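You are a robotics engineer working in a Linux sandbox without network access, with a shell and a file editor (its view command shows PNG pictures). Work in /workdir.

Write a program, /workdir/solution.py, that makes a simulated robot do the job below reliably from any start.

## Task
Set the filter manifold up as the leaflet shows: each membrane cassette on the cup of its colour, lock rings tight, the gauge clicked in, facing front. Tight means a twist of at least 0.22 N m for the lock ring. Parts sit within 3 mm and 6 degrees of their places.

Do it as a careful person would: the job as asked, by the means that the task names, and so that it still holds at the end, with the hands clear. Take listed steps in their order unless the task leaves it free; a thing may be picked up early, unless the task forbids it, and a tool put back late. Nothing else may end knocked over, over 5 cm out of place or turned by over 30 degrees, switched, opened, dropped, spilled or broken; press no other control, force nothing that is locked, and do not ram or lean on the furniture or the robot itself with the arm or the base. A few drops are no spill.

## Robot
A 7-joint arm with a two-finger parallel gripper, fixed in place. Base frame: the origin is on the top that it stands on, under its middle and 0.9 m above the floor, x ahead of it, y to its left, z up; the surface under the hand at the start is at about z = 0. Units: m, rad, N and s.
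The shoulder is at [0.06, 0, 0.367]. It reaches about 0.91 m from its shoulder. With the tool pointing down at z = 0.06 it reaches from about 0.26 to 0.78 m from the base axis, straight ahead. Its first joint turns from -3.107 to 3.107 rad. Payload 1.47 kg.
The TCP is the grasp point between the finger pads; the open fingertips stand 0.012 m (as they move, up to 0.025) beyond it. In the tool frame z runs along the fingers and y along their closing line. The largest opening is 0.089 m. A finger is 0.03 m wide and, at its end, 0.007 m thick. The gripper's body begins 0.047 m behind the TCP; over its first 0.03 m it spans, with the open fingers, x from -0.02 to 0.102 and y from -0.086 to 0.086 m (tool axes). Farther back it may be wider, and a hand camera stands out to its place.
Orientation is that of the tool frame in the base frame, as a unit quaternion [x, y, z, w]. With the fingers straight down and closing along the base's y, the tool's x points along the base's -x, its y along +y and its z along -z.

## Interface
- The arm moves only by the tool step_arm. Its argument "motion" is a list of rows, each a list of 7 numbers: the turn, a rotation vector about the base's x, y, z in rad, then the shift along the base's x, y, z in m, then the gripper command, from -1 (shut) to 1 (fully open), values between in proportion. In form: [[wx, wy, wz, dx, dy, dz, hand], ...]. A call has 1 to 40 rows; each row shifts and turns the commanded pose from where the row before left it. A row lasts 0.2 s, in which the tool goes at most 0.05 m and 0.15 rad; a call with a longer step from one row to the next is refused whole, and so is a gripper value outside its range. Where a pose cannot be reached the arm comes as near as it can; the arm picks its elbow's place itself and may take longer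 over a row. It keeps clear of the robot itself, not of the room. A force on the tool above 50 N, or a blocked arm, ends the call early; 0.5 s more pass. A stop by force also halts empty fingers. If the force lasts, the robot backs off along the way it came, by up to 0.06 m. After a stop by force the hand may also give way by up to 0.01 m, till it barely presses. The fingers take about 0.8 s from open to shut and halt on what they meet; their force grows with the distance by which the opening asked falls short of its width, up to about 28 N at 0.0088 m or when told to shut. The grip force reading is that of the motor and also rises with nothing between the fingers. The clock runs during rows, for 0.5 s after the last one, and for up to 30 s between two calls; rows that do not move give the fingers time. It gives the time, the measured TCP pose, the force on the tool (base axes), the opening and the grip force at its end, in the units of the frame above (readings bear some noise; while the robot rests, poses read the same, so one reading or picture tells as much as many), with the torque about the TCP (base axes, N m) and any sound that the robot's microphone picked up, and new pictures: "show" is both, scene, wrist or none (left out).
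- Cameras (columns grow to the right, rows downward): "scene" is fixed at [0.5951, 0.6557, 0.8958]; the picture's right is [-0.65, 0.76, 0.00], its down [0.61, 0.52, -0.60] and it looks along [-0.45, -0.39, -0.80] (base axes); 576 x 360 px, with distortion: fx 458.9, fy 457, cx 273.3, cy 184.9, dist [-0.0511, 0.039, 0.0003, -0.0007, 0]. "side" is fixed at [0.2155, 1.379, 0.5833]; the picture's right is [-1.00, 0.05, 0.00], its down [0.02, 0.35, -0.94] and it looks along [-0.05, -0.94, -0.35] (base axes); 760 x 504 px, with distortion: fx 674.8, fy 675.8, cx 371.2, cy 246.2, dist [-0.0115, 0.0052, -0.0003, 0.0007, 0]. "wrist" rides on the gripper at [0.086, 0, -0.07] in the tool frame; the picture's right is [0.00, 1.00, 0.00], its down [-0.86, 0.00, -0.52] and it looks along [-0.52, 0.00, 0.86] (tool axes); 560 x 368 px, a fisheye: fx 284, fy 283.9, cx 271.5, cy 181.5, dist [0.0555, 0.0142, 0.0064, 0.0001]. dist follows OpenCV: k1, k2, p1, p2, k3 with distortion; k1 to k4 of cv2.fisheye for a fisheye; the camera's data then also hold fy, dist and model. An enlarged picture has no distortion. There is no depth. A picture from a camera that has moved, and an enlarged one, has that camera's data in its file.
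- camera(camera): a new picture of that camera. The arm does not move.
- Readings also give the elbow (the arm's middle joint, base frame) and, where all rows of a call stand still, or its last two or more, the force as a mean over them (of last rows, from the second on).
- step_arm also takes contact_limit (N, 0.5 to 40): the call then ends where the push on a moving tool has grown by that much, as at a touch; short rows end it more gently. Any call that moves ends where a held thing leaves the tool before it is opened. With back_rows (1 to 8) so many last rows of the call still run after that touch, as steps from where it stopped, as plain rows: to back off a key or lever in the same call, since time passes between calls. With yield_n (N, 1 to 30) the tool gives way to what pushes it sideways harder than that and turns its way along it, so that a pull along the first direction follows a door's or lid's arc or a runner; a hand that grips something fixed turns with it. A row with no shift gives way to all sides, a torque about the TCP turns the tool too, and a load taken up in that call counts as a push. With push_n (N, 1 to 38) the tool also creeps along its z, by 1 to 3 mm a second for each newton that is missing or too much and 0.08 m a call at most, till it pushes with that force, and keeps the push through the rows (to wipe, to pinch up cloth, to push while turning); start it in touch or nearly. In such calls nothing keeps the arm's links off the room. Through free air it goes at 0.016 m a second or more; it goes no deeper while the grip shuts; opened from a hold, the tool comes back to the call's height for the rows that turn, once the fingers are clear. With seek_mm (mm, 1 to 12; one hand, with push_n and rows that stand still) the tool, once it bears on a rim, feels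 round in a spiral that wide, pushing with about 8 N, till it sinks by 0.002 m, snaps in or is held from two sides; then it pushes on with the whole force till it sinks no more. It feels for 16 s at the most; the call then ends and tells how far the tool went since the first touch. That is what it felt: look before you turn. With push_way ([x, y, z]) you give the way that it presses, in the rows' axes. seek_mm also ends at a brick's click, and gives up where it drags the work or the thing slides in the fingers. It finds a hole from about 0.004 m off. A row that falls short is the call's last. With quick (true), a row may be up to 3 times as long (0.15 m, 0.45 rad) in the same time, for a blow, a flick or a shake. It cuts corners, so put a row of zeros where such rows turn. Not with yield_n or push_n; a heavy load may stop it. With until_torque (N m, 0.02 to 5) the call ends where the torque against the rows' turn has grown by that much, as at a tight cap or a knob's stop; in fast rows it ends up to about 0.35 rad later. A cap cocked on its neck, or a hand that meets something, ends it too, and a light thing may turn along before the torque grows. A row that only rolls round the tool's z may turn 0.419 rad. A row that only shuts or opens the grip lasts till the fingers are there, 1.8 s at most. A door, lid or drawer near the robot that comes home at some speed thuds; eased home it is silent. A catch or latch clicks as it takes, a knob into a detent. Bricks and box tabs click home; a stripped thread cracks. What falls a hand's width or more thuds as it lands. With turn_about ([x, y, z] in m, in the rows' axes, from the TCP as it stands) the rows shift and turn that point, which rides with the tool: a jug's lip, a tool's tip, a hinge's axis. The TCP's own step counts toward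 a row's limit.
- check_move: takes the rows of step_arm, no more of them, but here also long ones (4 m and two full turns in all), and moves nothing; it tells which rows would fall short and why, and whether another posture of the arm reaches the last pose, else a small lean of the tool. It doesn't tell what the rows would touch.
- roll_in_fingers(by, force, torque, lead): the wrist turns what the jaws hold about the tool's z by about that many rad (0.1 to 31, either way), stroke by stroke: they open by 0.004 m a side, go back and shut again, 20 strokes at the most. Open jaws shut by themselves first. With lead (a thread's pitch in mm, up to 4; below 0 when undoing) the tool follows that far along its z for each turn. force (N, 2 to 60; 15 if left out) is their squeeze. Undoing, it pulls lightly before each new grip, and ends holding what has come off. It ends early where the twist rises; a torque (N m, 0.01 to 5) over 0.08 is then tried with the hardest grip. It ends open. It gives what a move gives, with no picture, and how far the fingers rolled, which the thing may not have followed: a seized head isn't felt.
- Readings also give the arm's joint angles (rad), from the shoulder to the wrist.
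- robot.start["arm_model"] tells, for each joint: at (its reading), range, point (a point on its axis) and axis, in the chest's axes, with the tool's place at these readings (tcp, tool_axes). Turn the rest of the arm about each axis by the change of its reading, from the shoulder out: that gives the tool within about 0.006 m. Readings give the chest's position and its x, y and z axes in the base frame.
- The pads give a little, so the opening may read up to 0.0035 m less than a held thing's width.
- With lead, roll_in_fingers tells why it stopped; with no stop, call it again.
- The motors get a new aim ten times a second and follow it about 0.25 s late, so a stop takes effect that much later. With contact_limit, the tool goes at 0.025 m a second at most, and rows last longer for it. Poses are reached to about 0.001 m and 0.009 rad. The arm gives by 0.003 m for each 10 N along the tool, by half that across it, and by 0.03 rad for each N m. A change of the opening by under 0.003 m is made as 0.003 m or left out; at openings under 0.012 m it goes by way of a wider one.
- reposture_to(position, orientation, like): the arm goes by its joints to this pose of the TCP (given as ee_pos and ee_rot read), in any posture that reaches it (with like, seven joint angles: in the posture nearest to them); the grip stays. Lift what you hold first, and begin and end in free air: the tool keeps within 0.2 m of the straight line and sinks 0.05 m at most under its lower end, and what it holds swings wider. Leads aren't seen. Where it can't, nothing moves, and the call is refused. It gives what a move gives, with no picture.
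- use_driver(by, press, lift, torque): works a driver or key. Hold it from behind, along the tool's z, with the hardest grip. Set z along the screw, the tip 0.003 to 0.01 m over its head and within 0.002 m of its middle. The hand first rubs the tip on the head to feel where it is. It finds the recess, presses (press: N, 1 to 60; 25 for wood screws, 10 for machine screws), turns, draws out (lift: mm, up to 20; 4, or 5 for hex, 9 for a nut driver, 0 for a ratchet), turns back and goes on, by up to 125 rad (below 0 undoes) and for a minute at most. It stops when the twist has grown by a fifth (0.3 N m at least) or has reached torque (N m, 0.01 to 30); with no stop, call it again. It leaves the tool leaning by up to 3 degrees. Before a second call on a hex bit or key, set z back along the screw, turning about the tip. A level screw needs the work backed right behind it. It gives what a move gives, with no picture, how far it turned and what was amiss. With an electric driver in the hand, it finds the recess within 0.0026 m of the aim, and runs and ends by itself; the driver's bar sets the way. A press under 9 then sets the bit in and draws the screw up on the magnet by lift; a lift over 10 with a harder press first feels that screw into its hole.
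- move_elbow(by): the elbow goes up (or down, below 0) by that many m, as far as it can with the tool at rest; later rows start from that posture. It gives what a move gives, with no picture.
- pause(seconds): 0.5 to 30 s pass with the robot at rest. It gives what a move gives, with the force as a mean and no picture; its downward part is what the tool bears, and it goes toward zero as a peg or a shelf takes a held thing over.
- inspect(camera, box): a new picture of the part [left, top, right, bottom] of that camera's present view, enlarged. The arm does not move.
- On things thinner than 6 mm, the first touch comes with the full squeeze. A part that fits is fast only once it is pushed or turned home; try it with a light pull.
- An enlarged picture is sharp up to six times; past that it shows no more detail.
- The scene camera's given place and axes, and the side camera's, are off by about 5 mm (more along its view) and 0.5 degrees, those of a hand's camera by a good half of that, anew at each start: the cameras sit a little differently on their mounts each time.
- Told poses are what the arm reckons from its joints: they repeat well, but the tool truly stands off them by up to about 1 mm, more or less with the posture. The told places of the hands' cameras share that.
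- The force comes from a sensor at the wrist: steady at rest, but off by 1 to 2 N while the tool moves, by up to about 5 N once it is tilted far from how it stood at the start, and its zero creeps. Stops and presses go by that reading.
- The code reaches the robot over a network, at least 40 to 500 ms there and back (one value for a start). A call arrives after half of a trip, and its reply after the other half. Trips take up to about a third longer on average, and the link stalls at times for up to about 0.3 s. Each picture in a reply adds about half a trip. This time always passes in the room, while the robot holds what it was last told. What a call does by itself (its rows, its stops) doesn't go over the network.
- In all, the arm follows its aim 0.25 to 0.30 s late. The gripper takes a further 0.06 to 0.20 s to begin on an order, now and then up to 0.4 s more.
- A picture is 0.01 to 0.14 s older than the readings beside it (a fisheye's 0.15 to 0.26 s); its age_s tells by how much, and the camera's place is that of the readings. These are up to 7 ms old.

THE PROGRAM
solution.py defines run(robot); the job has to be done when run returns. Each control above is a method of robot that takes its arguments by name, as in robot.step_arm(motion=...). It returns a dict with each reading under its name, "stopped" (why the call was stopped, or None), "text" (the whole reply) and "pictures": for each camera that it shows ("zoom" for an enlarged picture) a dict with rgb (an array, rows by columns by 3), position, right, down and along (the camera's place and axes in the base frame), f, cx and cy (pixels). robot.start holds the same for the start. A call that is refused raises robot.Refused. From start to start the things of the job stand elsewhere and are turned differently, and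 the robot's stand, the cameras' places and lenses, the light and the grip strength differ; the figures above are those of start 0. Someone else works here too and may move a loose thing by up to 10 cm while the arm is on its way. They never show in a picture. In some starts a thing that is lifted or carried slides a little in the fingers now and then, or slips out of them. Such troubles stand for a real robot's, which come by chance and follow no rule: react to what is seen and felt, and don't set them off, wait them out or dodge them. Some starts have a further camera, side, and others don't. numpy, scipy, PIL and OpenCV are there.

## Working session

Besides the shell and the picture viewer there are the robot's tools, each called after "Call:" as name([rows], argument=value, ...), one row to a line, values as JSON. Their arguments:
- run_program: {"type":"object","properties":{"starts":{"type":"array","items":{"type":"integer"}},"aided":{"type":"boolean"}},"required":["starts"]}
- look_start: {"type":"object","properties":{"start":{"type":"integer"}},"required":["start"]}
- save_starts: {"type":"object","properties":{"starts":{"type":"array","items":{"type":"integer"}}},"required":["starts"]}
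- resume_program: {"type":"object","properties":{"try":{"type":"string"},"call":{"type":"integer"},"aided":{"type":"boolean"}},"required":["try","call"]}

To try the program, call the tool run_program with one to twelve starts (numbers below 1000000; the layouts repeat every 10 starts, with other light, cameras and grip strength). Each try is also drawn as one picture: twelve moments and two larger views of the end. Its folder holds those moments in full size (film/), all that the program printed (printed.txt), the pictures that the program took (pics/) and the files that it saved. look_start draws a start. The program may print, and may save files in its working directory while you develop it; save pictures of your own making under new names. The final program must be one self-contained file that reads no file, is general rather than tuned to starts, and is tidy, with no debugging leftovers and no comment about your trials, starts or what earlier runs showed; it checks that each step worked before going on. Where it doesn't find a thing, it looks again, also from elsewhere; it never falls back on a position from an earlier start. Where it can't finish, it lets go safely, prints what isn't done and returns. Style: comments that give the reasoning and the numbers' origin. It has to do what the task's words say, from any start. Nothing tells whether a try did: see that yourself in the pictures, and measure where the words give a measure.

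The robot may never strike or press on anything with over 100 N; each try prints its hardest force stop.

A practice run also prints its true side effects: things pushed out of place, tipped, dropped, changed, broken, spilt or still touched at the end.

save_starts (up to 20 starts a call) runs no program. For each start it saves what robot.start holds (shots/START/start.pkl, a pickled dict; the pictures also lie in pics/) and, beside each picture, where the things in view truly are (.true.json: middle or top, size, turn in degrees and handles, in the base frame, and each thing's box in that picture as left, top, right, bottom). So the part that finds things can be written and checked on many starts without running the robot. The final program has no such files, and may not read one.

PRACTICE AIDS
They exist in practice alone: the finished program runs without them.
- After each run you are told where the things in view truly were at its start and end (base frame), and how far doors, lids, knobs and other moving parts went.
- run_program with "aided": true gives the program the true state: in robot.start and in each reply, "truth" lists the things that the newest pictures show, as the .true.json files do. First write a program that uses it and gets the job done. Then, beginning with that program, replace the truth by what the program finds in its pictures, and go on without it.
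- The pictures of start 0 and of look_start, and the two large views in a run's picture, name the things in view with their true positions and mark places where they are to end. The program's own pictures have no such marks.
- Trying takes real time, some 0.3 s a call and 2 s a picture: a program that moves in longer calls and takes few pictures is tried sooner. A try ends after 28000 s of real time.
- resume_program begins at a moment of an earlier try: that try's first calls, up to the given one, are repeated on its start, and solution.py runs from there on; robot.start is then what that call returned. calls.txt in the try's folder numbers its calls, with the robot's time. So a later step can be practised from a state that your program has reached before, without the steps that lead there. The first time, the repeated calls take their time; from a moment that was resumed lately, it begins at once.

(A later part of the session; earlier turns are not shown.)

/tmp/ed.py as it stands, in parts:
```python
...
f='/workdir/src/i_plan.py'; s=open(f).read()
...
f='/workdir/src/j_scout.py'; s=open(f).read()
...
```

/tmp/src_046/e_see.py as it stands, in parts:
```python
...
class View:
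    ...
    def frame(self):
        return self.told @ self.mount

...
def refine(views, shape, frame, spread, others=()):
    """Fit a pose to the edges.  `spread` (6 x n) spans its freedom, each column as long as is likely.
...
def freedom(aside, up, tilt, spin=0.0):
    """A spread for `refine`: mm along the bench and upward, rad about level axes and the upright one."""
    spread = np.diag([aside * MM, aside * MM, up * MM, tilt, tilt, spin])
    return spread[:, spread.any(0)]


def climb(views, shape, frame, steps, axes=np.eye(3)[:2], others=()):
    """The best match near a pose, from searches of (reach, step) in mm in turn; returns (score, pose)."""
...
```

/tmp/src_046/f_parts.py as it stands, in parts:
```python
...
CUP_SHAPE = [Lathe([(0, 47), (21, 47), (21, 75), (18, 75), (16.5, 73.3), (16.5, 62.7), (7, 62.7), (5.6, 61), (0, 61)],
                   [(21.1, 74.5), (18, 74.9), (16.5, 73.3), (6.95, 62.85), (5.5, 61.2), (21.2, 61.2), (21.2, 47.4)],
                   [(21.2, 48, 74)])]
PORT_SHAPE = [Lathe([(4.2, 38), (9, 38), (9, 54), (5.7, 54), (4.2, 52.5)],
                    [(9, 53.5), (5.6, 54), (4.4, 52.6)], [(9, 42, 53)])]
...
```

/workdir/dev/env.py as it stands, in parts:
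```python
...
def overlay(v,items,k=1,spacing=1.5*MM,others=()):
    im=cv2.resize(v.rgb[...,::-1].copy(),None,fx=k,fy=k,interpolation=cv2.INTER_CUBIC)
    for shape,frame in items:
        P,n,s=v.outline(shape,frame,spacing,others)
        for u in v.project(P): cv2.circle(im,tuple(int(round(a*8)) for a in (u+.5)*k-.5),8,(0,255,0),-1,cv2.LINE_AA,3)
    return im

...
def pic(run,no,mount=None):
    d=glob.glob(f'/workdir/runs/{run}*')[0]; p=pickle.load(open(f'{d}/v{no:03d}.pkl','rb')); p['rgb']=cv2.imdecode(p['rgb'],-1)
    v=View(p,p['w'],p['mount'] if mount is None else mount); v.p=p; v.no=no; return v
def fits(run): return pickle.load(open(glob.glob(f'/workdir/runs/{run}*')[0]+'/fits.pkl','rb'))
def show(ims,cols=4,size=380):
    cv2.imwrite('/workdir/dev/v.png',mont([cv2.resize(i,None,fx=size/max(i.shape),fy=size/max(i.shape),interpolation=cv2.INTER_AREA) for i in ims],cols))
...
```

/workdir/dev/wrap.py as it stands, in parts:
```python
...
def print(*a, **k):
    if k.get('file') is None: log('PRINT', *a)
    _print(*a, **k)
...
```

Call:
run_program(starts=[50,51,52,53,54,55,56,67,58,59], aided=true)

```text
start 50: the program ran to its end; ended at 1331 s after 710 calls; force stops 0; side effects: none; picture: runs/046_start50/film.png
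truly, at the start (base frame, m): filter manifold middle [0.26, 0.082, 0.038], turned -92.0 degrees; filter support middle [0.133, -0.146, 0.023], turned -107.0 degrees; blue membrane cassette middle [0.113, 0.269, 0.006], turned -69.0 degrees; filter funnel middle [0.233, 0.321, 0.038], turned -81.0 degrees; filter support middle [0.115, -0.203, 0.023], turned -107.0 degrees; yellow membrane cassette middle [0.088, 0.449, 0.006], turned -60.0 degrees; filter funnel middle [0.295, 0.318, 0.038], turned -108.0 degrees; filter support middle [0.098, -0.26, 0.023], turned -107.0 degrees; red membrane cassette middle [0.163, 0.292, 0.006], turned -80.0 degrees; filter funnel middle [0.164, 0.486, 0.038], turned -94.0 degrees; lock ring middle [0.227, -0.141, 0.016], turned -69.0 degrees; lock ring middle [0.326, -0.179, 0.016], turned -124.0 degrees; lock ring middle [0.233, -0.27, 0.016], turned -58.0 degrees; vacuum gauge middle [0.08, -0.318, 0.04], turned -107.0 degrees; filter manifold leaflet middle [0.506, 0.166, 0.133], turned -108.0 degrees
truly, at the end (base frame, m): filter manifold middle [0.259, 0.082, 0.038], turned -92.0 degrees; blue membrane cassette middle [0.262, 0.162, 0.084], turned -173.0 degrees; filter funnel middle [0.256, -0.018, 0.121], turned -152.0 degrees; yellow membrane cassette middle [0.259, 0.072, 0.084], turned -130.0 degrees; filter funnel middle [0.259, 0.072, 0.121], turned -168.0 degrees; red membrane cassette middle [0.256, -0.019, 0.084], turned -150.0 degrees; filter funnel middle [0.262, 0.162, 0.121], turned -98.0 degrees; lock ring middle [0.256, -0.018, 0.084], turned -92.0 degrees; lock ring middle [0.261, 0.162, 0.084], turned -87.0 degrees; lock ring middle [0.259, 0.072, 0.084], turned 9.0 degrees; vacuum gauge middle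 [0.254, -0.07, 0.074], turned -92.0 degrees; stem holder middle [0.107, -0.232, 0.01], turned -107.0 degrees; filter manifold leaflet middle [0.506, 0.166, 0.133], turned -108.0 degrees
The manifold is set up.

start 51: the program ran to its end; ended at 1184 s after 697 calls; force stops 0; side effects: none; picture: runs/046_start51/film.png
truly, at the start (base frame, m): filter manifold middle [0.291, 0.098, 0.038], turned -115.0 degrees; filter support middle [0.081, -0.153, 0.023], turned -60.0 degrees; blue membrane cassette middle [0.125, 0.249, 0.006], turned -86.0 degrees; filter funnel middle [0.317, 0.324, 0.038], turned -77.0 degrees; filter support middle [0.112, -0.205, 0.023], turned -60.0 degrees; yellow membrane cassette middle [0.164, 0.363, 0.006], turned -94.0 degrees; filter funnel middle [0.243, 0.39, 0.038], turned -67.0 degrees; filter support middle [0.142, -0.256, 0.023], turned -60.0 degrees; red membrane cassette middle [0.079, 0.284, 0.006], turned -56.0 degrees; filter funnel middle [0.359, 0.493, 0.038], turned -115.0 degrees; lock ring middle [0.266, -0.159, 0.016], turned -102.0 degrees; lock ring middle [0.348, -0.21, 0.016], turned -67.0 degrees; lock ring middle [0.261, -0.322, 0.016], turned -107.0 degrees; vacuum gauge middle [0.173, -0.308, 0.04], turned -60.0 degrees; filter manifold leaflet middle [0.565, 0.055, 0.133], turned -102.0 degrees
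truly, at the end (base frame, m): filter manifold middle [0.291, 0.098, 0.038], turned -115.0 degrees; filter support middle [0.249, 0.007, 0.066], turned -9.0 degrees; blue membrane cassette middle [0.324, 0.171, 0.084], turned -116.0 degrees; filter funnel middle [0.249, 0.007, 0.121], turned 165.0 degrees; filter support middle [0.287, 0.089, 0.066], turned 63.0 degrees; yellow membrane cassette middle [0.287, 0.089, 0.084], turned -157.0 degrees; filter funnel middle [0.287, 0.089, 0.121], turned -47.0 degrees; filter support middle [0.323, 0.171, 0.066], turned -95.0 degrees; red membrane cassette middle [0.249, 0.007, 0.084], turned -120.0 degrees; filter funnel middle [0.323, 0.171, 0.121], turned -94.0 degrees; lock ring middle [0.249, 0.007, 0.084], turned -137.0 degrees; lock ring middle [0.287, 0.089, 0.084], turned -52.0 degrees; lock ring middle [0.324, 0.171, 0.084], turned -106.0 degrees; vacuum gauge middle [0.228, -0.04, 0.074], turned -115.0 degrees; stem holder middle [0.127, -0.231, 0.01], turned -60.0 degrees; filter manifold leaflet middle [0.565, 0.055, 0.133], turned -102.0 degrees
The manifold is set up.

start 52: the program ran to its end; ended at 1429 s after 700 calls; force stops 0; side effects: none; picture: runs/046_start52/film.png
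truly, at the start (base frame, m): filter manifold middle [0.472, -0.157, 0.038], turned -24.0 degrees; filter support middle [0.566, -0.394, 0.023], turned -26.0 degrees; blue membrane cassette middle [0.318, 0.112, 0.006], turned -36.0 degrees; filter funnel middle [0.355, 0.039, 0.038], turned -72.0 degrees; filter support middle [0.62, -0.42, 0.023], turned -26.0 degrees; yellow membrane cassette middle [0.201, 0.027, 0.006], turned -34.0 degrees; filter funnel middle [0.302, 0.186, 0.038], turned -53.0 degrees; filter support middle [0.673, -0.447, 0.023], turned -26.0 degrees; red membrane cassette middle [0.2, -0.067, 0.006], turned -8.0 degrees; filter funnel middle [0.195, 0.191, 0.038], turned -49.0 degrees; lock ring middle [0.728, -0.179, 0.016], turned -57.0 degrees; lock ring middle [0.691, -0.264, 0.016], turned -57.0 degrees; lock ring middle [0.837, -0.268, 0.016], turned -56.0 degrees; vacuum gauge middle [0.727, -0.473, 0.04], turned -26.0 degrees
truly, at the end (base frame, m): filter manifold middle [0.473, -0.157, 0.038], turned -24.0 degrees; filter support middle [0.564, -0.197, 0.066], turned 10.0 degrees; blue membrane cassette middle [0.399, -0.125, 0.084], turned 87.0 degrees; filter funnel middle [0.482, -0.161, 0.121], turned -100.0 degrees; filter support middle [0.481, -0.161, 0.066], turned -81.0 degrees; yellow membrane cassette middle [0.481, -0.161, 0.084], turned 20.0 degrees; filter funnel middle [0.399, -0.125, 0.121], turned -123.0 degrees; filter support middle [0.399, -0.125, 0.066], turned 160.0 degrees; red membrane cassette middle [0.564, -0.197, 0.084], turned -117.0 degrees; filter funnel middle [0.564, -0.198, 0.121], turned -150.0 degrees; lock ring middle [0.482, -0.161, 0.084], turned -152.0 degrees; lock ring middle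 [0.564, -0.197, 0.084], turned -135.0 degrees; lock ring middle [0.399, -0.125, 0.084], turned -94.0 degrees; vacuum gauge middle [0.612, -0.218, 0.074], turned -24.0 degrees; stem holder middle [0.646, -0.433, 0.01], turned -26.0 degrees; filter manifold leaflet middle [0.63, 0.102, 0.133], turned -38.0 degrees
The manifold is set up.

start 53: the program ran to its end; ended at 1315 s after 656 calls; force stops 0; side effects: none; picture: runs/046_start53/film.png
truly, at the start (base frame, m): filter manifold middle [0.309, 0.091, 0.038], turned -85.0 degrees; filter support middle [0.175, -0.184, 0.023], turned -106.0 degrees; blue membrane cassette middle [0.148, 0.362, 0.006], turned -110.0 degrees; filter funnel middle [0.273, 0.3, 0.038], turned -94.0 degrees; filter support middle [0.158, -0.241, 0.023], turned -106.0 degrees; yellow membrane cassette middle [0.051, 0.405, 0.006], turned -100.0 degrees; filter funnel middle [0.373, 0.315, 0.038], turned -105.0 degrees; filter support middle [0.141, -0.299, 0.023], turned -106.0 degrees; red membrane cassette middle [0.171, 0.256, 0.006], turned -65.0 degrees; filter funnel middle [0.267, 0.452, 0.038], turned -69.0 degrees; lock ring middle [0.333, -0.139, 0.016], turned -94.0 degrees; lock ring middle [0.294, -0.222, 0.016], turned -102.0 degrees; lock ring middle [0.267, -0.332, 0.016], turned -61.0 degrees; vacuum gauge middle [0.124, -0.356, 0.04], turned -106.0 degrees
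truly, at the end (base frame, m): filter manifold middle [0.308, 0.091, 0.038], turned -86.0 degrees; filter support middle [0.316, -0.009, 0.066], turned -103.0 degrees; blue membrane cassette middle [0.302, 0.171, 0.084], turned -113.0 degrees; filter funnel middle [0.316, -0.009, 0.121], turned 140.0 degrees; filter support middle [0.309, 0.081, 0.066], turned -13.0 degrees; yellow membrane cassette middle [0.309, 0.082, 0.084], turned -179.0 degrees; filter funnel middle [0.309, 0.081, 0.121], turned -114.0 degrees; filter support middle [0.302, 0.171, 0.066], turned 46.0 degrees; red membrane cassette middle [0.316, -0.009, 0.084], turned -81.0 degrees; filter funnel middle [0.303, 0.171, 0.121], turned -153.0 degrees; lock ring middle [0.316, -0.009, 0.084], turned -125.0 degrees; lock ring middle [0.309, 0.081, 0.084], turned -44.0 degrees; lock ring middle [0.302, 0.171, 0.084], turned -2.0 degrees; vacuum gauge middle [0.32, -0.06, 0.074], turned -85.0 degrees; filter manifold leaflet middle [0.541, 0.046, 0.133], turned -76.0 degrees; stem holder middle [0.149, -0.27, 0.01], turned -106.0 degrees
The manifold is set up.

start 54: the program ran to its end; ended at 1635 s after 806 calls; force stops 0; side effects: none; picture: runs/046_start54/film.png
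truly, at the start (base frame, m): filter manifold middle [0.286, 0.244, 0.038], turned -88.0 degrees; filter support middle [0.189, 0.069, 0.023], turned -94.0 degrees; blue membrane cassette middle [0.279, 0.538, 0.006], turned -94.0 degrees; filter funnel middle [0.131, 0.42, 0.038], turned -98.0 degrees; filter support middle [0.184, 0.009, 0.023], turned -94.0 degrees; yellow membrane cassette middle [0.081, 0.58, 0.006], turned -91.0 degrees; filter funnel middle [0.298, 0.456, 0.038], turned -70.0 degrees; filter support middle [0.18, -0.051, 0.023], turned -94.0 degrees; red membrane cassette middle [0.119, 0.489, 0.006], turned -97.0 degrees; filter funnel middle [0.388, 0.608, 0.038], turned -115.0 degrees; lock ring middle [0.3, 0.018, 0.016], turned -91.0 degrees; lock ring middle [0.305, -0.051, 0.016], turned -92.0 degrees; lock ring middle [0.39, -0.093, 0.016], turned -78.0 degrees; vacuum gauge middle [0.176, -0.111, 0.04], turned -94.0 degrees; filter manifold leaflet middle [0.502, 0.203, 0.133], turned -99.0 degrees
truly, at the end (base frame, m): filter manifold middle [0.286, 0.243, 0.038], turned -88.0 degrees; filter support middle [0.283, 0.324, 0.066], turned 28.0 degrees; blue membrane cassette middle [0.283, 0.324, 0.084], turned -118.0 degrees; filter funnel middle [0.288, 0.143, 0.121], turned -125.0 degrees; filter support middle [0.289, 0.143, 0.066], turned -68.0 degrees; yellow membrane cassette middle [0.285, 0.234, 0.084], turned 156.0 degrees; filter funnel middle [0.285, 0.234, 0.121], turned -134.0 degrees; filter support middle [0.286, 0.234, 0.066], turned -125.0 degrees; red membrane cassette middle [0.288, 0.143, 0.084], turned 148.0 degrees; filter funnel middle [0.283, 0.324, 0.121], turned -100.0 degrees; lock ring middle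 [0.289, 0.143, 0.084], turned -68.0 degrees; lock ring middle [0.286, 0.233, 0.084], turned -114.0 degrees; lock ring middle [0.283, 0.323, 0.084], turned -74.0 degrees; vacuum gauge middle [0.29, 0.091, 0.074], turned -88.0 degrees; filter manifold leaflet middle [0.502, 0.203, 0.133], turned -99.0 degrees; stem holder middle [0.182, -0.021, 0.01], turned -94.0 degrees
cassette (red): the fingers did not close on the part
lock ring (blue): the part slipped out of the fingers
lock ring (red): the part slipped out of the fingers
The manifold is set up.

start 55: the program ran to its end; ended at 1226 s after 722 calls; force stops 0; side effects: none; picture: runs/046_start55/film.png
truly, at the start (base frame, m): filter manifold middle [0.313, 0.261, 0.038], turned -87.0 degrees; filter support middle [0.2, 0.154, 0.023], turned -93.0 degrees; blue membrane cassette middle [0.078, 0.515, 0.006], turned -56.0 degrees; filter funnel middle [0.267, 0.519, 0.038], turned -119.0 degrees; filter support middle [0.198, 0.094, 0.023], turned -93.0 degrees; yellow membrane cassette middle [0.122, 0.612, 0.006], turned -114.0 degrees; filter funnel middle [0.236, 0.589, 0.038], turned -51.0 degrees; filter support middle [0.195, 0.034, 0.023], turned -93.0 degrees; red membrane cassette middle [0.14, 0.44, 0.006], turned -88.0 degrees; filter funnel middle [0.297, 0.674, 0.038], turned -66.0 degrees; lock ring middle [0.359, 0.027, 0.016], turned -84.0 degrees; lock ring middle [0.312, -0.052, 0.016], turned -109.0 degrees; lock ring middle [0.184, -0.177, 0.016], turned -94.0 degrees; vacuum gauge middle [0.192, -0.026, 0.04], turned -93.0 degrees; filter manifold leaflet middle [0.551, 0.237, 0.133], turned -93.0 degrees; stem holder middle [0.196, 0.064, 0.01], turned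 -93.0 degrees
truly, at the end (base frame, m): filter manifold middle [0.313, 0.26, 0.038], turned -87.0 degrees; filter support middle [0.308, 0.34, 0.066], turned -120.0 degrees; blue membrane cassette middle [0.308, 0.341, 0.084], turned -91.0 degrees; filter funnel middle [0.318, 0.161, 0.121], turned 154.0 degrees; filter support middle [0.313, 0.251, 0.066], turned -105.0 degrees; yellow membrane cassette middle [0.313, 0.251, 0.084], turned -121.0 degrees; filter funnel middle [0.313, 0.251, 0.121], turned -152.0 degrees; filter support middle [0.318, 0.161, 0.066], turned -120.0 degrees; red membrane cassette middle [0.318, 0.161, 0.084], turned -125.0 degrees; filter funnel middle [0.308, 0.34, 0.121], turned 178.0 degrees; lock ring middle [0.309, 0.34, 0.084], turned 171.0 degrees; lock ring middle [0.313, 0.251, 0.084], turned -109.0 degrees; lock ring middle [0.318, 0.161, 0.084], turned -6.0 degrees; vacuum gauge middle [0.321, 0.109, 0.074], turned -87.0 degrees; filter manifold leaflet middle [0.551, 0.237, 0.133], turned -93.0 degrees; stem holder middle [0.196, 0.065, 0.01], turned -93.0 degrees
lock ring (blue): the fingers did not close on the part
The manifold is set up.

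start 56: the program ran to its end; ended at 561 s after 356 calls; force stops 0; side effects: none; picture: runs/046_start56/film.png
truly, at the start (base frame, m): filter manifold middle [0.232, 0.087, 0.038], turned -97.0 degrees; filter support middle [0.108, -0.162, 0.023], turned -114.0 degrees; blue membrane cassette middle [0.196, 0.378, 0.006], turned -78.0 degrees; filter funnel middle [0.243, 0.307, 0.038], turned -98.0 degrees; filter support middle [0.084, -0.217, 0.023], turned -114.0 degrees; yellow membrane cassette middle [0.256, 0.434, 0.006], turned -104.0 degrees; filter funnel middle [0.361, 0.415, 0.038], turned -92.0 degrees; filter support middle [0.06, -0.272, 0.023], turned -114.0 degrees; red membrane cassette middle [0.097, 0.258, 0.006], turned -119.0 degrees; filter funnel middle [0.226, 0.501, 0.038], turned -79.0 degrees; lock ring middle [0.376, -0.169, 0.016], turned -65.0 degrees; lock ring middle [0.214, -0.18, 0.016], turned -74.0 degrees; lock ring middle [0.223, -0.315, 0.016], turned -99.0 degrees; vacuum gauge middle [0.036, -0.327, 0.04], turned -114.0 degrees; filter manifold leaflet middle [0.482, 0.124, 0.133], turned -76.0 degrees
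truly, at the end (base frame, m): filter manifold middle [0.232, 0.087, 0.038], turned -97.0 degrees; filter support middle [0.22, -0.012, 0.066], turned -1.0 degrees; blue membrane cassette middle [0.242, 0.167, 0.085], turned -86.0 degrees; filter funnel middle [0.243, 0.307, 0.038], turned -98.0 degrees; filter support middle [0.231, 0.078, 0.066], turned 5.0 degrees; yellow membrane cassette middle [0.357, 0.171, 0.006], turned -151.0 degrees; filter funnel middle [0.361, 0.415, 0.038], turned -92.0 degrees; filter support middle [0.242, 0.167, 0.066], turned 79.0 degrees; red membrane cassette middle [0.097, 0.258, 0.006], turned -119.0 degrees; filter funnel middle [0.226, 0.501, 0.038], turned -79.0 degrees; lock ring middle [0.376, -0.169, 0.016], turned -65.0 degrees; lock ring middle [0.214, -0.18, 0.016], turned -74.0 degrees; lock ring middle [0.223, -0.315, 0.016], turned -99.0 degrees; vacuum gauge middle [0.036, -0.327, 0.04], turned -114.0 degrees; filter manifold leaflet middle [0.482, 0.124, 0.133], turned -76.0 degrees
cassette (yellow): the part slipped out of the fingers
cassette (yellow): no grasp was found that brings the part to its seat
cassette (yellow): no grasp was found that brings the part to its seat
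cassette (yellow): no grasp was found that brings the part to its seat
cassette (yellow): no grasp was found that brings the part to its seat
cassette (yellow): no grasp was found that brings the part to its seat
cassette (yellow): no grasp was found that brings the part to its seat
cassette (yellow): no grasp was found that brings the part to its seat
cassette (yellow): no grasp was found that brings the part to its seat
cassette (yellow): no grasp was found that brings the part to its seat
cassette (yellow): no grasp was found that brings the part to its seat
Stopped: too many troubles in a row.  Not done: cassette (yellow), cassette (red), funnel (blue), funnel (yellow), funnel (red), lock ring (blue), lock ring (yellow), lock ring (red), gauge (port).

start 67: the program ran to its end; ended at 1251 s after 802 calls; force stops 0; side effects: none; picture: runs/046_start67/film.png
truly, at the start (base frame, m): filter manifold middle [0.312, -0.05, 0.038], turned -87.0 degrees; filter support middle [0.123, -0.185, 0.023], turned -88.0 degrees; blue membrane cassette middle [0.121, 0.26, 0.006], turned -122.0 degrees; filter funnel middle [0.292, 0.157, 0.038], turned -104.0 degrees; filter support middle [0.126, -0.245, 0.023], turned -88.0 degrees; yellow membrane cassette middle [0.115, 0.352, 0.006], turned -114.0 degrees; filter funnel middle [0.241, 0.289, 0.038], turned -73.0 degrees; filter support middle [0.128, -0.305, 0.023], turned -88.0 degrees; red membrane cassette middle [0.207, 0.152, 0.006], turned -63.0 degrees; filter funnel middle [0.349, 0.302, 0.038], turned -54.0 degrees; lock ring middle [0.207, -0.198, 0.016], turned -88.0 degrees; lock ring middle [0.315, -0.332, 0.016], turned -122.0 degrees; lock ring middle [0.372, -0.451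, 0.016], turned -84.0 degrees; vacuum gauge middle [0.131, -0.365, 0.04], turned -88.0 degrees; filter manifold leaflet middle [0.481, -0.061, 0.133], turned -90.0 degrees; stem holder middle [0.127, -0.275, 0.01], turned -88.0 degrees
truly, at the end (base frame, m): filter manifold middle [0.311, -0.046, 0.038], turned -87.0 degrees; filter support middle [0.316, -0.145, 0.066], turned -68.0 degrees; blue membrane cassette middle [0.306, 0.035, 0.084], turned 155.0 degrees; filter funnel middle [0.316, -0.146, 0.121], turned 16.0 degrees; filter support middle [0.311, -0.055, 0.066], turned -22.0 degrees; yellow membrane cassette middle [0.311, -0.055, 0.084], turned -137.0 degrees; filter funnel middle [0.312, -0.055, 0.121], turned -142.0 degrees; filter support middle [0.307, 0.035, 0.066], turned 52.0 degrees; red membrane cassette middle [0.316, -0.145, 0.084], turned -147.0 degrees; filter funnel middle [0.307, 0.035, 0.121], turned -69.0 degrees; lock ring middle [0.316, -0.145, 0.084], turned -47.0 degrees; lock ring middle [0.311, -0.056, 0.084], turned -77.0 degrees; lock ring middle [0.307, 0.034, 0.084], turned -42.0 degrees; vacuum gauge middle [0.318, -0.197, 0.074], turned -87.0 degrees; filter manifold leaflet middle [0.481, -0.061, 0.133], turned -90.0 degrees; stem holder middle [0.13, -0.274, 0.01], turned -88.0 degrees
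lock ring (red): the part can't be brought to its seat as it is held
lock ring (red): the seat is not seen where it was
The manifold is set up.

start 58: the program ran to its end; ended at 335 s after 199 calls; force stops 0; side effects: none; picture: runs/046_start58/film.png
truly, at the start (base frame, m): filter manifold middle [0.224, -0.21, 0.038], turned -109.0 degrees; filter support middle [0.148, -0.435, 0.023], turned -75.0 degrees; blue membrane cassette middle [0.173, 0.053, 0.006], turned -54.0 degrees; filter funnel middle [0.369, 0.007, 0.038], turned -103.0 degrees; filter support middle [0.164, -0.493, 0.023], turned -75.0 degrees; yellow membrane cassette middle [0.31, 0.105, 0.006], turned -52.0 degrees; filter funnel middle [0.236, 0.089, 0.038], turned -91.0 degrees; filter support middle [0.18, -0.55, 0.023], turned -75.0 degrees; red membrane cassette middle [0.292, 0.028, 0.006], turned -90.0 degrees; filter funnel middle [0.384, 0.166, 0.038], turned -105.0 degrees; lock ring middle [0.383, -0.433, 0.016], turned -79.0 degrees; lock ring middle [0.298, -0.509, 0.016], turned -113.0 degrees; lock ring middle [0.369, -0.654, 0.016], turned -101.0 degrees; vacuum gauge middle [0.196, -0.608, 0.04], turned -75.0 degrees; filter manifold leaflet middle [0.569, -0.326, 0.133], turned -102.0 degrees
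truly, at the end (base frame, m): filter manifold middle [0.224, -0.21, 0.038], turned -109.0 degrees; filter support middle [0.148, -0.435, 0.023], turned -75.0 degrees; blue membrane cassette middle [0.173, 0.053, 0.006], turned -54.0 degrees; filter funnel middle [0.369, 0.007, 0.038], turned -103.0 degrees; filter support middle [0.164, -0.493, 0.023], turned -75.0 degrees; yellow membrane cassette middle [0.31, 0.105, 0.006], turned -52.0 degrees; filter funnel middle [0.236, 0.089, 0.038], turned -91.0 degrees; filter support middle [0.18, -0.55, 0.023], turned -75.0 degrees; red membrane cassette middle [0.292, 0.028, 0.006], turned -90.0 degrees; filter funnel middle [0.384, 0.166, 0.038], turned -105.0 degrees; lock ring middle [0.383, -0.433, 0.016], turned -79.0 degrees; lock ring middle [0.298, -0.509, 0.016], turned -113.0 degrees; lock ring middle [0.369, -0.654, 0.016], turned -101.0 degrees; vacuum gauge middle [0.196, -0.608, 0.04], turned -75.0 degrees; filter manifold leaflet middle [0.569, -0.326, 0.133], turned -102.0 degrees; stem holder middle [0.172, -0.522, 0.01], turned -75.0 degrees
Stopped: the manifold was not found.  Not done: support (blue), support (yellow), support (red), cassette (blue), cassette (yellow), cassette (red), funnel (blue), funnel (yellow), funnel (red), lock ring (blue), lock ring (yellow), lock ring (red), gauge (port).

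start 59: the program ran to its end; ended at 1411 s after 711 calls; force stops 0; side effects: none; picture: runs/046_start59/film.png
truly, at the start (base frame, m): filter manifold middle [0.216, 0.286, 0.038], turned -109.0 degrees; filter support middle [0.169, 0.018, 0.023], turned -87.0 degrees; blue membrane cassette middle [0.239, 0.592, 0.006], turned -102.0 degrees; filter funnel middle [0.388, 0.511, 0.038], turned -110.0 degrees; filter support middle [0.172, -0.042, 0.023], turned -87.0 degrees; yellow membrane cassette middle [0.089, 0.509, 0.006], turned -58.0 degrees; filter funnel middle [0.355, 0.608, 0.038], turned -115.0 degrees; filter support middle [0.175, -0.102, 0.023], turned -87.0 degrees; red membrane cassette middle [0.198, 0.532, 0.006], turned -104.0 degrees; filter funnel middle [0.303, 0.543, 0.038], turned -57.0 degrees; lock ring middle [0.344, 0.027, 0.016], turned -81.0 degrees; lock ring middle [0.422, 0.012, 0.016], turned -109.0 degrees; lock ring middle [0.273, -0.168, 0.016], turned -121.0 degrees; vacuum gauge middle [0.179, -0.162, 0.04], turned -87.0 degrees; filter manifold leaflet middle [0.586, 0.287, 0.133], turned -102.0 degrees
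truly, at the end (base frame, m): filter manifold middle [0.216, 0.286, 0.038], turned -110.0 degrees; filter support middle [0.182, 0.191, 0.066], turned -44.0 degrees; blue membrane cassette middle [0.243, 0.361, 0.084], turned -147.0 degrees; filter funnel middle [0.212, 0.277, 0.121], turned -115.0 degrees; filter support middle [0.213, 0.277, 0.066], turned -137.0 degrees; yellow membrane cassette middle [0.213, 0.277, 0.084], turned -131.0 degrees; filter funnel middle [0.243, 0.361, 0.121], turned -167.0 degrees; filter support middle [0.243, 0.361, 0.066], turned -92.0 degrees; red membrane cassette middle [0.183, 0.192, 0.084], turned -132.0 degrees; filter funnel middle [0.183, 0.191, 0.121], turned -136.0 degrees; lock ring middle [0.213, 0.276, 0.084], turned -135.0 degrees; lock ring middle [0.243, 0.361, 0.084], turned -46.0 degrees; lock ring middle [0.183, 0.192, 0.084], turned -100.0 degrees; vacuum gauge middle [0.165, 0.143, 0.074], turned -110.0 degrees; stem holder middle [0.174, -0.072, 0.01], turned -87.0 degrees; filter manifold leaflet middle [0.586, 0.287, 0.133], turned -102.0 degrees
gauge (port): the part can't be brought to its seat as it is held
The manifold is set up.
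```

```bash
cd /workdir; head -c 2500 runs/046_start58/log.txt; echo ....; tail -3 runs/046_start58/log.txt | cut -c1-200; echo; grep -n "" runs/046_start56/log.txt | sed -n '/slipped/,$p' | cut -c1-170 | head -30; for s in 50 51 52 53 54 55 67 59; do tail -1 runs/046_start$s/log.txt; done
```

```text
[46 50s] sweep 14 (2s)
[113 157s] sweep 13 (2s)
[172 273s] sweep 14 (1s)
[197 330s] PRINT Stopped: the manifold was not found.  Not done: support (blue), support (yellow), support (red), cassette (blue), cassette (yellow), cassette (red), funnel (blue), funnel (yellow), funnel (red), lock ring (blue), lock ring (yellow), lock ring (red), gauge (port).
[199 335s] cpu 170.916962068 real 711.8965604305267
....
[172 273s] sweep 14 (1s)
[197 330s] PRINT Stopped: the manifold was not found.  Not done: support (blue), support (yellow), support (red), cassette (blue), cassette (yellow), cassette (red), funnel (blue), funnel (yellow), fu
[199 335s] cpu 170.916962068 real 711.8965604305267

138:[265 400s] PRINT cassette (yellow): the part slipped out of the fingers
139:[266 401s]    TRUTH yellow membrane cassette [357. 171.   6.] tilt 180 yaw -151.0
140:[266 401s] === regain [255.3  99.4 308.4]
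141:[270 407s]    fit look_on/locate_seated [67] q 0.61 at [234.   77.7  76. ] tilt 0.4 cassette err [ -8.  -89.3  -3.5] truetilt 0
142:[273 410s]    fit look_on/locate_seated [67, 68] q 0.48 at [233.7  78.3  75.5] tilt 0.9 cassette err [ -8.3 -88.6  -4. ] truetilt 0
143:[277 416s]    fit look_on/locate_seated [67, 68, 69] q 0.31 at [231.1  77.1  75.7] tilt 1.9 cassette err [-10.8 -89.8  -3.8] truetilt 0
144:[277 416s]    fit g/locate_askew [67, 68, 69] q 0.55 at [228.2  76.4  80.8] tilt 156.3 cassette err [-15.9 -91.3  -9.2] truetilt 0
145:[277 416s]    fit g/locate_askew [67, 68, 69] q 0.71 at [231.1  77.9  83.1] tilt 177.2 cassette err [-11.1 -89.2  -7.4] truetilt 0
146:[277 416s]    fit g/locate_askew [67, 68, 69] q 0.63 at [227.3  76.3  79. ] tilt 148.9 cassette err [-16.8 -92.6 -10.7] truetilt 0
147:[277 416s]    fit g/locate_askew [67, 68, 69] q 0.69 at [229.8  78.8  81.7] tilt 172.7 cassette err [-12.6 -87.6  -8.7] truetilt 0
148:[277 416s]    fit g/locate_askew [67, 68, 69] q 0.65 at [229.1  77.9  79. ] tilt 154.5 cassette err [-15.2 -88.6 -11. ] truetilt 0
149:[277 416s]    fit g/locate_askew [67, 68, 69] q 0.57 at [226.   78.4  74.6] tilt 127.7 cassette err [-20.3 -88.8 -13.7] truetilt 0
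150:[277 416s]    fit g/locate_askew [67, 68, 69] q 0.86 at [231.3  78.4  78.8] tilt 161.1 cassette err [-10.1 -86.9 -11.4] truetilt 0
151:[277 416s]    fit g/locate_askew [67, 68, 69] q 0.90 at [228.3  73.   76.6] tilt 147.1 cassette err [-14.9 -96.8 -13. ] truetilt 0
152:[277 416s]    locate_askew [67, 68, 69] q 0.71 at [231.1  77.9  83.1] tilt 177.2 cassette err [-11.1 -89.2  -7.4] truetilt 0 (6s)
153:[277 416s] look_on yellow cassette sits False None local 0 (8s)
154:[282 430s]    fit measure_seat/locate_seat [70] q 0.91 at [241.8 166.9  79. ] tilt 0.0 cassette err [-0.2 -0.1 -0.5] truetilt 0
155:[283 430s]    fit look_on/locate_seated [71] q 0.94 at [241.9 167.   79.1] tilt 0.1 cassette err [-0.1 -0.  -0.4] truetilt 0
156:[283 430s] look_on blue cassette sits True cassette blue mid [241.9 167.   84.6] tilt 0.1 cassette err [-0.1 -0.  -0.4] truetilt 0 local [-0.   0.  79.2] (0s)
157:[286 433s]    fit measure_seat/locate_seat [72] q 0.82 at [230.7  77.3  48.9] tilt 0.0 support err [-0.3 -0.7 -0.1] truetilt 0
158:[287 433s]    fit look_on/locate_seated [73] q 0.82 at [230.   77.   48.4] tilt 0.4 support err [-0.9 -1.  -0.6] truetilt 0
159:[287 433s] look_on yellow support sits True support grey mid [230.1  77.   65.4] tilt 0.4 support err [-0.9 -1.  -0.6] truetilt 0 local [ 0.4 -0.6 48.5] (0s)
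160:[290 436s]    fit measure_seat/locate_seat [74] q 0.83 at [219.3 -12.2  49. ] tilt 0.0 support err [-0.7 -0.2  0. ] truetilt 0
161:[291 436s]    fit look_on/locate_seated [75] q 0.84 at [219.6 -12.3  49.4] tilt 0.2 support err [-0.4 -0.2  0.4] truetilt 0
162:[291 436s] look_on red support sits True support grey mid [219.6 -12.2  66.4] tilt 0.2 support err [-0.4 -0.2  0.4] truetilt 0 local [-0.   0.4 49.4] (0s)
163:[310 463s] circle [255.3  99.4 308.4] views [76, 77, 78, 79] (1s)
164:[310 463s] candidates cassette spots 81 [[357.0, 170.0, 6.0, 180], [234.0, -94.0, 12.0, 90], [255.0, 54.0, 12.0, 90], [349.0, 154.0, 12.0, 90]] (18s)
165:[315 489s]    fit locate/<genexpr> [80] q 0.86 at [356.1 170.9  10.9] tilt 179.9 cassette err [-0.9 -0.1 -0.6] truetilt 180
166:[315 489s]    fit locate/<genexpr> [80] q 0.86 at [356.1 170.9  10.9] tilt 179.9 cassette err [-0.9 -0.1 -0.6] truetilt 180
167:[318 495s]    fit locate/<genexpr> [80, 81] q 0.91 at [356.1 171.   10.7] tilt 179.8 cassette err [-1.   0.  -0.8] truetilt 180
[710 1331s] cpu 153.215093525 real 2631.8210668563843
[697 1184s] cpu 151.308575805 real 2525.290969848633
[700 1429s] cpu 150.707263619 real 2873.7983000278473
[656 1314s] cpu 134.4141097 real 2618.349226474762
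[806 1635s] cpu 207.142846938 real 3073.9275240898132
[722 1226s] cpu 175.28925558 real 2595.0686190128326
[802 1251s] cpu 165.222426436 real 2701.960571050644
[711 1411s] cpu 140.274949855 real 2730.803400039673
```

```bash
cd /workdir; grep -n "" runs/046_start67/log.txt | sed -n '/fit lock ring red/,/fit gauge/p' | cut -c1-165 | grep -v "locate_held\|squeeze" | head -60
```

```text
300:[571 910s] === fit lock ring red
301:[571 910s] transfer lock ring lean 15 width 52 cost 0.2 seat (3s)
302:[574 918s] travel True dev 0.06 (0s)
303:[576 919s]    fit locate/<genexpr> [104] q 0.91 at [ 207.4 -196.7    0.4] tilt 0.1 lock ring err [ 0.4  1.3 -0.1] truetilt 0
304:[576 919s]    fit locate/<genexpr> [104] q 0.91 at [ 207.4 -196.7    0.4] tilt 0.1 lock ring err [ 0.3  1.3 -0.1] truetilt 0
305:[579 924s] go_in short -0.1 F [0.4, 0.0, -0.8] miss [-0.6 -0. ] (0s)
308:[586 934s]    TRUTH lock ring [ 375. -182.  251.] tilt 15 yaw -87.0
309:[588 936s]    TRUTH lock ring [ 319. -151.  197.] tilt 0 yaw -84.0
310:[588 936s] travel True dev 0.19 (0s)
312:[591 937s]    fit measure_seat/locate_seat [107] q 0.52 at [ 316.4 -143.1   -0.3] tilt 0.0 
313:[593 941s] travel True dev 0.21 (0s)
315:[596 942s]    fit measure_seat/locate_seat [109] q 0.51 at [ 316.8 -143.5   -0.3] tilt 0.0 
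316:[598 945s] travel True dev 0.22 (0s)
318:[601 946s]    fit measure_seat/locate_seat [111] q 0.51 at [ 316.7 -143.3   -0.3] tilt 0.0 
319:[603 949s] travel True dev 0.22 (0s)
321:[606 950s]    fit measure_seat/locate_seat [113] q 0.50 at [ 316.7 -143.3   -0.3] tilt 0.0 
322:[608 954s] travel True dev 0.22 (0s)
324:[611 955s]    fit measure_seat/locate_seat [115] q 0.48 at [ 316.7 -143.3   -0.3] tilt 0.0 
325:[613 958s] travel True dev 0.22 (0s)
327:[616 959s]    fit measure_seat/locate_seat [117] q 0.49 at [ 316.6 -143.3   -0.3] tilt 0.0 
328:[618 962s] travel True dev 0.22 (0s)
330:[621 963s]    fit measure_seat/locate_seat [119] q 0.51 at [ 316.6 -143.3   -0.3] tilt 0.0 
331:[623 966s] travel True dev 0.22 (0s)
333:[626 967s]    fit measure_seat/locate_seat [121] q 0.50 at [ 316.5 -143.3   -0.3] tilt 0.0 
334:[626 967s] PRINT lock ring (red): the part can't be brought to its seat as it is held
335:[626 967s] === regain [ 320.5 -154.   222.3]
336:[627 972s]    TRUTH lock ring [  -1. -456.  135.] tilt 0 yaw -87.0
337:[629 974s] travel True dev 0.13 (0s)
339:[633 980s]    TRUTH lock ring [  -9. -451.   35.] tilt 0 yaw -87.0
340:[634 981s] go_in short 1.8 F [0.8, 0.1, -0.8] miss [-0.5 -0.2] (0s)
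341:[635 982s]    TRUTH lock ring [  -9. -452.   16.] tilt 0 yaw -87.0
342:[640 990s]    fit measure_seat/locate_seat [123] q 0.61 at [ 314.9 -143.5   -0.3] tilt 0.0 
343:[641 990s]    fit look_on/locate_seated [124] q 0.65 at [ 315.8 -143.3   84.6] tilt 0.5 funnel err [-0.2  0.4  1.1] truetilt 0
344:[641 990s] look_on red funnel sits True funnel grey mid [ 315.8 -143.6  122.1] tilt 0.5 funnel err [-0.2  0.4  1.1] truetilt 0 local [-0.2  0.9 84.9] (0s)
345:[644 994s]    fit measure_seat/locate_seat [125] q 0.86 at [ 316.5 -196.5   -0.2] tilt 0.0 
346:[644 994s] === fit lock ring red
347:[644 994s] transfer lock ring lean 0 width 52 cost 0.1 seat (1s)
348:[646 999s] travel True dev 0.03 (0s)
349:[648 1000s]    fit locate/<genexpr> [126] q 0.82 at [ -11.3 -450.8    0.6] tilt 0.1 lock ring err [-2.3  1.2  0.1] truetilt 0
350:[648 1000s]    fit locate/<genexpr> [126] q 0.82 at [ -11.3 -450.8    0.6] tilt 0.1 lock ring err [-2.3  1.2  0.1] truetilt 0
351:[651 1006s] go_in short 0.3 F [-0.1, -0.1, -0.9] miss [ 0.2 -0.7] (0s)
354:[659 1017s]    TRUTH lock ring [ 222. -341.  184.] tilt 0 yaw -26.0
355:[660 1019s]    TRUTH lock ring [ 314. -145.  198.] tilt 1 yaw 36.0
356:[660 1019s] travel True dev 0.02 (0s)
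358:[663 1020s]    fit measure_seat/locate_seat [129] q 0.28 at [ 315.2 -145.7   -0.3] tilt 0.0 
359:[663 1020s] PRINT lock ring (red): the seat is not seen where it was
360:[663 1020s] === regain [ 314.4 -143.4  221.7]
361:[665 1027s]    TRUTH lock ring [  -8. -451.  135.] tilt 0 yaw -102.0
362:[667 1029s] travel True dev 0.02 (0s)
364:[672 1036s] go_in short 1.4 F [0.3, 0.0, 0.7] miss [-0.7 -0.7] (0s)
365:[678 1046s]    fit measure_seat/locate_seat [131] q 0.57 at [ 315.  -143.5   -0.3] tilt 0.0 
366:[679 1046s]    fit look_on/locate_seated [132] q 0.59 at [ 315.8 -143.3   84.8] tilt 0.6 funnel err [-0.1  0.3  1.3] truetilt 0
367:[679 1046s] look_on red funnel sits True funnel grey mid [ 315.9 -143.7  122.3] tilt 0.6 funnel err [-0.1  0.3  1.3] truetilt 0 local [-0.2  0.8 85.1] (0s)
368:[682 1050s]    fit measure_seat/locate_seat [133] q 0.83 at [ 316.6 -196.6   -0.2] tilt 0.0 
369:[682 1050s] === fit lock ring red
370:[682 1050s] transfer lock ring lean 0 width 52 cost 0.1 seat (1s)
371:[684 1054s] travel True dev 0.04 (0s)
372:[686 1055s]    fit locate/<genexpr> [134] q 0.83 at [ -10.  -450.5    0.4] tilt 0.0 lock ring err [-2.   0.5 -0.1] truetilt 0
373:[686 1055s]    fit locate/<genexpr> [134] q 0.83 at [ -10.  -450.5    0.4] tilt 0.0 lock ring err [-2.   0.5 -0.1] truetilt 0
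374:[689 1061s] go_in short 0.7 F [0.4, 0.0, -0.5] miss [-0.1  0.9] (0s)
```

```bash
cd /workdir; grep -n "" runs/046_start67/log.txt | sed -n '306,333p' | grep locate_held | cut -c1-150; grep -n "TRUTH filter manifold" runs/046_start*/log.txt | cut -c1-140; cat > /tmp/t1.py <<'E'
exec(open('/workdir/dev/env.py').read())
np.set_printoptions(precision=1,suppress=True)
r='046_start58'; F=[f for f in fits(r)]
print([(f['views'][0],round(f['q'],2),(f['frame'][:2,3]*1000).round().tolist()) for f in F][:22])
nos=sorted({f['views'][0] for f in F})[:12]
show([overlay(pic(r,n),[(CUP_SHAPE if f['kind']==1 else PORT_SHAPE,f['frame']) for f in F if f['views']==[n]][-1:]) for n in nos],6,260)
E
python /tmp/t1.py
```

```text
307:[584 930s]    locate_held [105] q 0.74 moved [-0.2  0.4  1. ] tilt 0.4 lock ring err [-0.2  0.5  1. ] truetilt 0 (1s)
311:[590 937s]    locate_held [106] q 0.77 moved [-0.   0.1  0.1] tilt 0.2 lock ring err [0.  1.1 0.9] truetilt 0 (1s)
314:[595 942s]    locate_held [108] q 0.70 moved [ 0. -0.  0.] tilt 0.1 lock ring err [0.9 0.8 0.7] truetilt 1 (1s)
317:[600 946s]    locate_held [110] q 0.70 moved [ 0. -0.  0.] tilt 0.1 lock ring err [0.9 1.  0.5] truetilt 1 (1s)
320:[605 950s]    locate_held [112] q 0.69 moved [ 0. -0.  0.] tilt 0.1 lock ring err [0.7 1.1 1.3] truetilt 1 (1s)
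323:[610 955s]    locate_held [114] q 0.70 moved [ 0. -0. -0.] tilt 0.1 lock ring err [0.7 1.  1.3] truetilt 1 (1s)
326:[615 959s]    locate_held [116] q 0.69 moved [-0. -0.  0.] tilt 0.1 lock ring err [0.7 1.  1.3] truetilt 1 (1s)
329:[620 963s]    locate_held [118] q 0.68 moved [-0. -0.  0.] tilt 0.1 lock ring err [0.6 1.1 1.3] truetilt 1 (1s)
332:[625 967s]    locate_held [120] q 0.69 moved [ 0. -0.  0.] tilt 0.1 lock ring err [0.6 1.1 1.3] truetilt 1 (1s)
runs/046_start67/log.txt:280:[530 826s]    TRUTH filter manifold [311. -46.  38.] tilt 0 yaw -87.0
[(15, np.float64(0.32), [220.0, -216.0]), (16, np.float64(0.27), [191.0, -306.0]), (17, np.float64(0.21), [173.0, -358.0]), (18, np.float64(0.31), [223.0, -220.0]), (19, np.float64(0.23), [193.0, -308.0]), (20, np.float64(0.42), [175.0, -361.0]), (21, np.float64(0.33), [221.0, -221.0]), (22, np.float64(0.23), [191.0, -311.0]), (23, np.float64(0.23), [170.0, -356.0]), (24, np.float64(0.39), [253.0, -134.0]), (25, np.float64(0.34), [223.0, -218.0]), (26, np.float64(0.29), [193.0, -308.0]), (27, np.float64(0.36), [176.0, -360.0]), (28, np.float64(0.8), [256.0, -132.0]), (29, np.float64(0.84), [226.0, -218.0]), (57, np.float64(0.28), [221.0, -217.0]), (58, np.float64(0.26), [191.0, -306.0]), (59, np.float64(0.24), [173.0, -359.0]), (60, np.float64(0.32), [223.0, -221.0]), (61, np.float64(0.21), [192.0, -309.0]), (62, np.float64(0.46), [175.0, -361.0]), (63, np.float64(0.32), [221.0, -221.0])]
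```

View /workdir/dev/v.png

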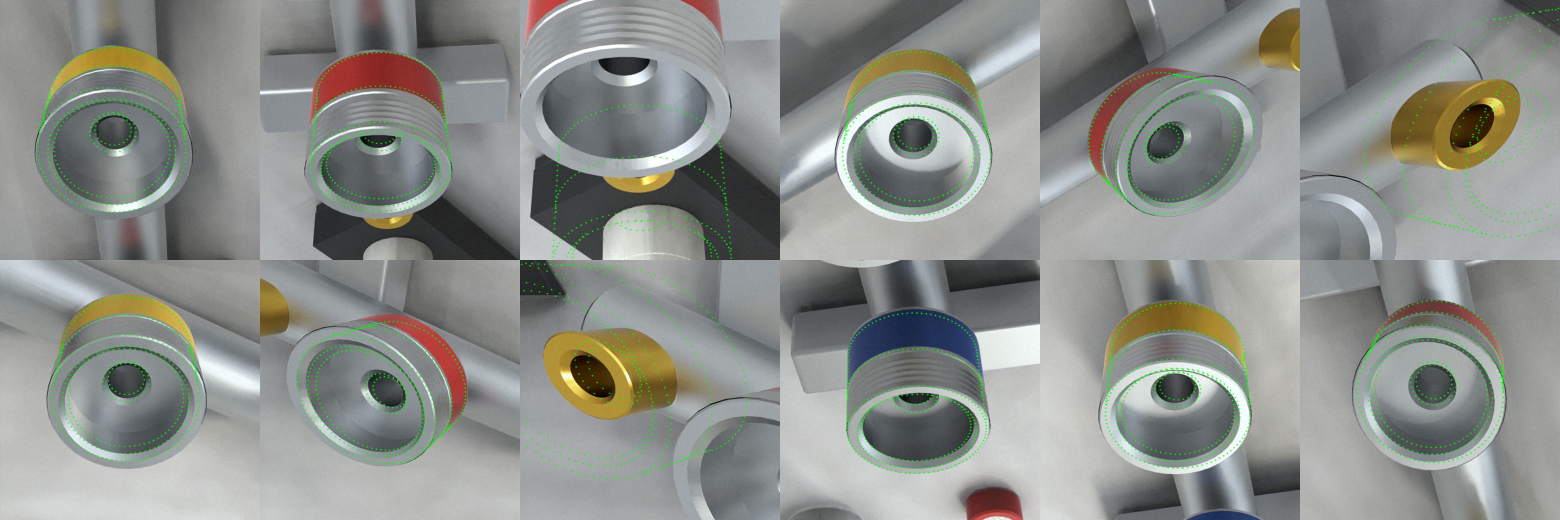

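```bash
cd /workdir; for d in runs/03[3-7]* runs/046*; do grep -h " calibrate " $d/log.txt | tail -1 | sed 's/.*mount//; s/places.*//' | tr -d '[]' ; done | sort -u > /tmp/m.txt; python -c "
import numpy as np; np.set_printoptions(precision=1,suppress=True)
m=np.loadtxt('/tmp/m.txt'); print(len(m),m.mean(0),m.std(0),np.abs(m).max(0))"
cat > /tmp/t1.py <<'E'
exec(open('/workdir/dev/env.py').read())
np.set_printoptions(precision=1,suppress=True)
r='046_start58'; F=[f for f in fits(r)][:15]
for f in F:
    v=pic(r,f['views'][0]); sh=CUP_SHAPE if abs(f['start'][1,3]+.36)>.02 else PORT_SHAPE
    _,g=climb([v],sh,f['start'],[(9,1.5),(1.5,.5)],(v.frame[:3,:3]*[1,1,2]).T); g,q=refine([v],sh,g,freedom(3,3,0))
    print(v.no,round(f['q'],2),round(q,2),g[:3,3]*1000)
E
python /tmp/t1.py; sed -n 76,100p src/e_see.py
```

```text
23 [ 0.3 -0.4 -0.4  0.2  1.1  0.2] [1.7 1.8 2.9 3.2 2.  1.1] [3.7 4.1 7.4 6.5 5.5 2.4]
15 0.32 0.82 [ 222.3 -213.8    8.3]
16 0.27 0.78 [ 193.1 -299.4    8.1]
17 0.21 0.06 [ 167.7 -363.5  -10.3]
18 0.31 0.83 [ 225.9 -222.3    8.3]
19 0.23 0.79 [ 196.7 -307.9    8.3]
20 0.42 0.84 [ 179.9 -357.4    8.2]
21 0.33 0.89 [ 216.2 -221.2    8.6]
22 0.23 0.82 [ 187.  -306.7    9. ]
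23 0.23 0.85 [ 170.2 -355.9    9.1]
24 0.39 0.84 [ 249.9 -139.     7.5]
25 0.34 0.88 [ 220.8 -224.5    7.7]
26 0.29 0.81 [ 191.4 -310.1    8.3]
27 0.36 0.96 [ 174.6 -359.6    8.4]
28 0.8 0.79 [ 256.1 -131.9    7.6]
29 0.84 0.85 [ 226.8 -217.6    7.4]
    and `screens` are the fixed things that block the view; both are kept up to date by their owners."""

    def __init__(self, picture, opening, mount, screens=()):
        self.rgb, self.mount, self.screens = picture["rgb"], mount, screens
        axes = np.column_stack([picture["right"], picture["down"], picture["along"]])
        self.told = pose(Rotation.from_matrix(axes).as_matrix(), picture["position"])
        self.tool = self.told @ np.linalg.inv(CAMERA_ON_TOOL)
        self.focal = np.array([picture["f"], picture.get("fy", picture["f"])])
        self.centre = np.array([picture["cx"], picture["cy"]])
        self.fisheye = picture["dist"] if picture.get("model") == "fisheye" else None
        self.size = np.array(self.rgb.shape[1::-1])
        self.robot_parts = finger_boxes(self.tool, opening) + [STAND[0], STAND[3]]
        self.grains = {}

    @property
    def frame(self):
        return self.told @ self.mount

    @property
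    def eye(self):
        return self.frame[:3, 3]

    @cached_property
    def light(self):
        """The colour of the light.  Most of any picture is the grey bench, so its lighter parts tell that."""
```

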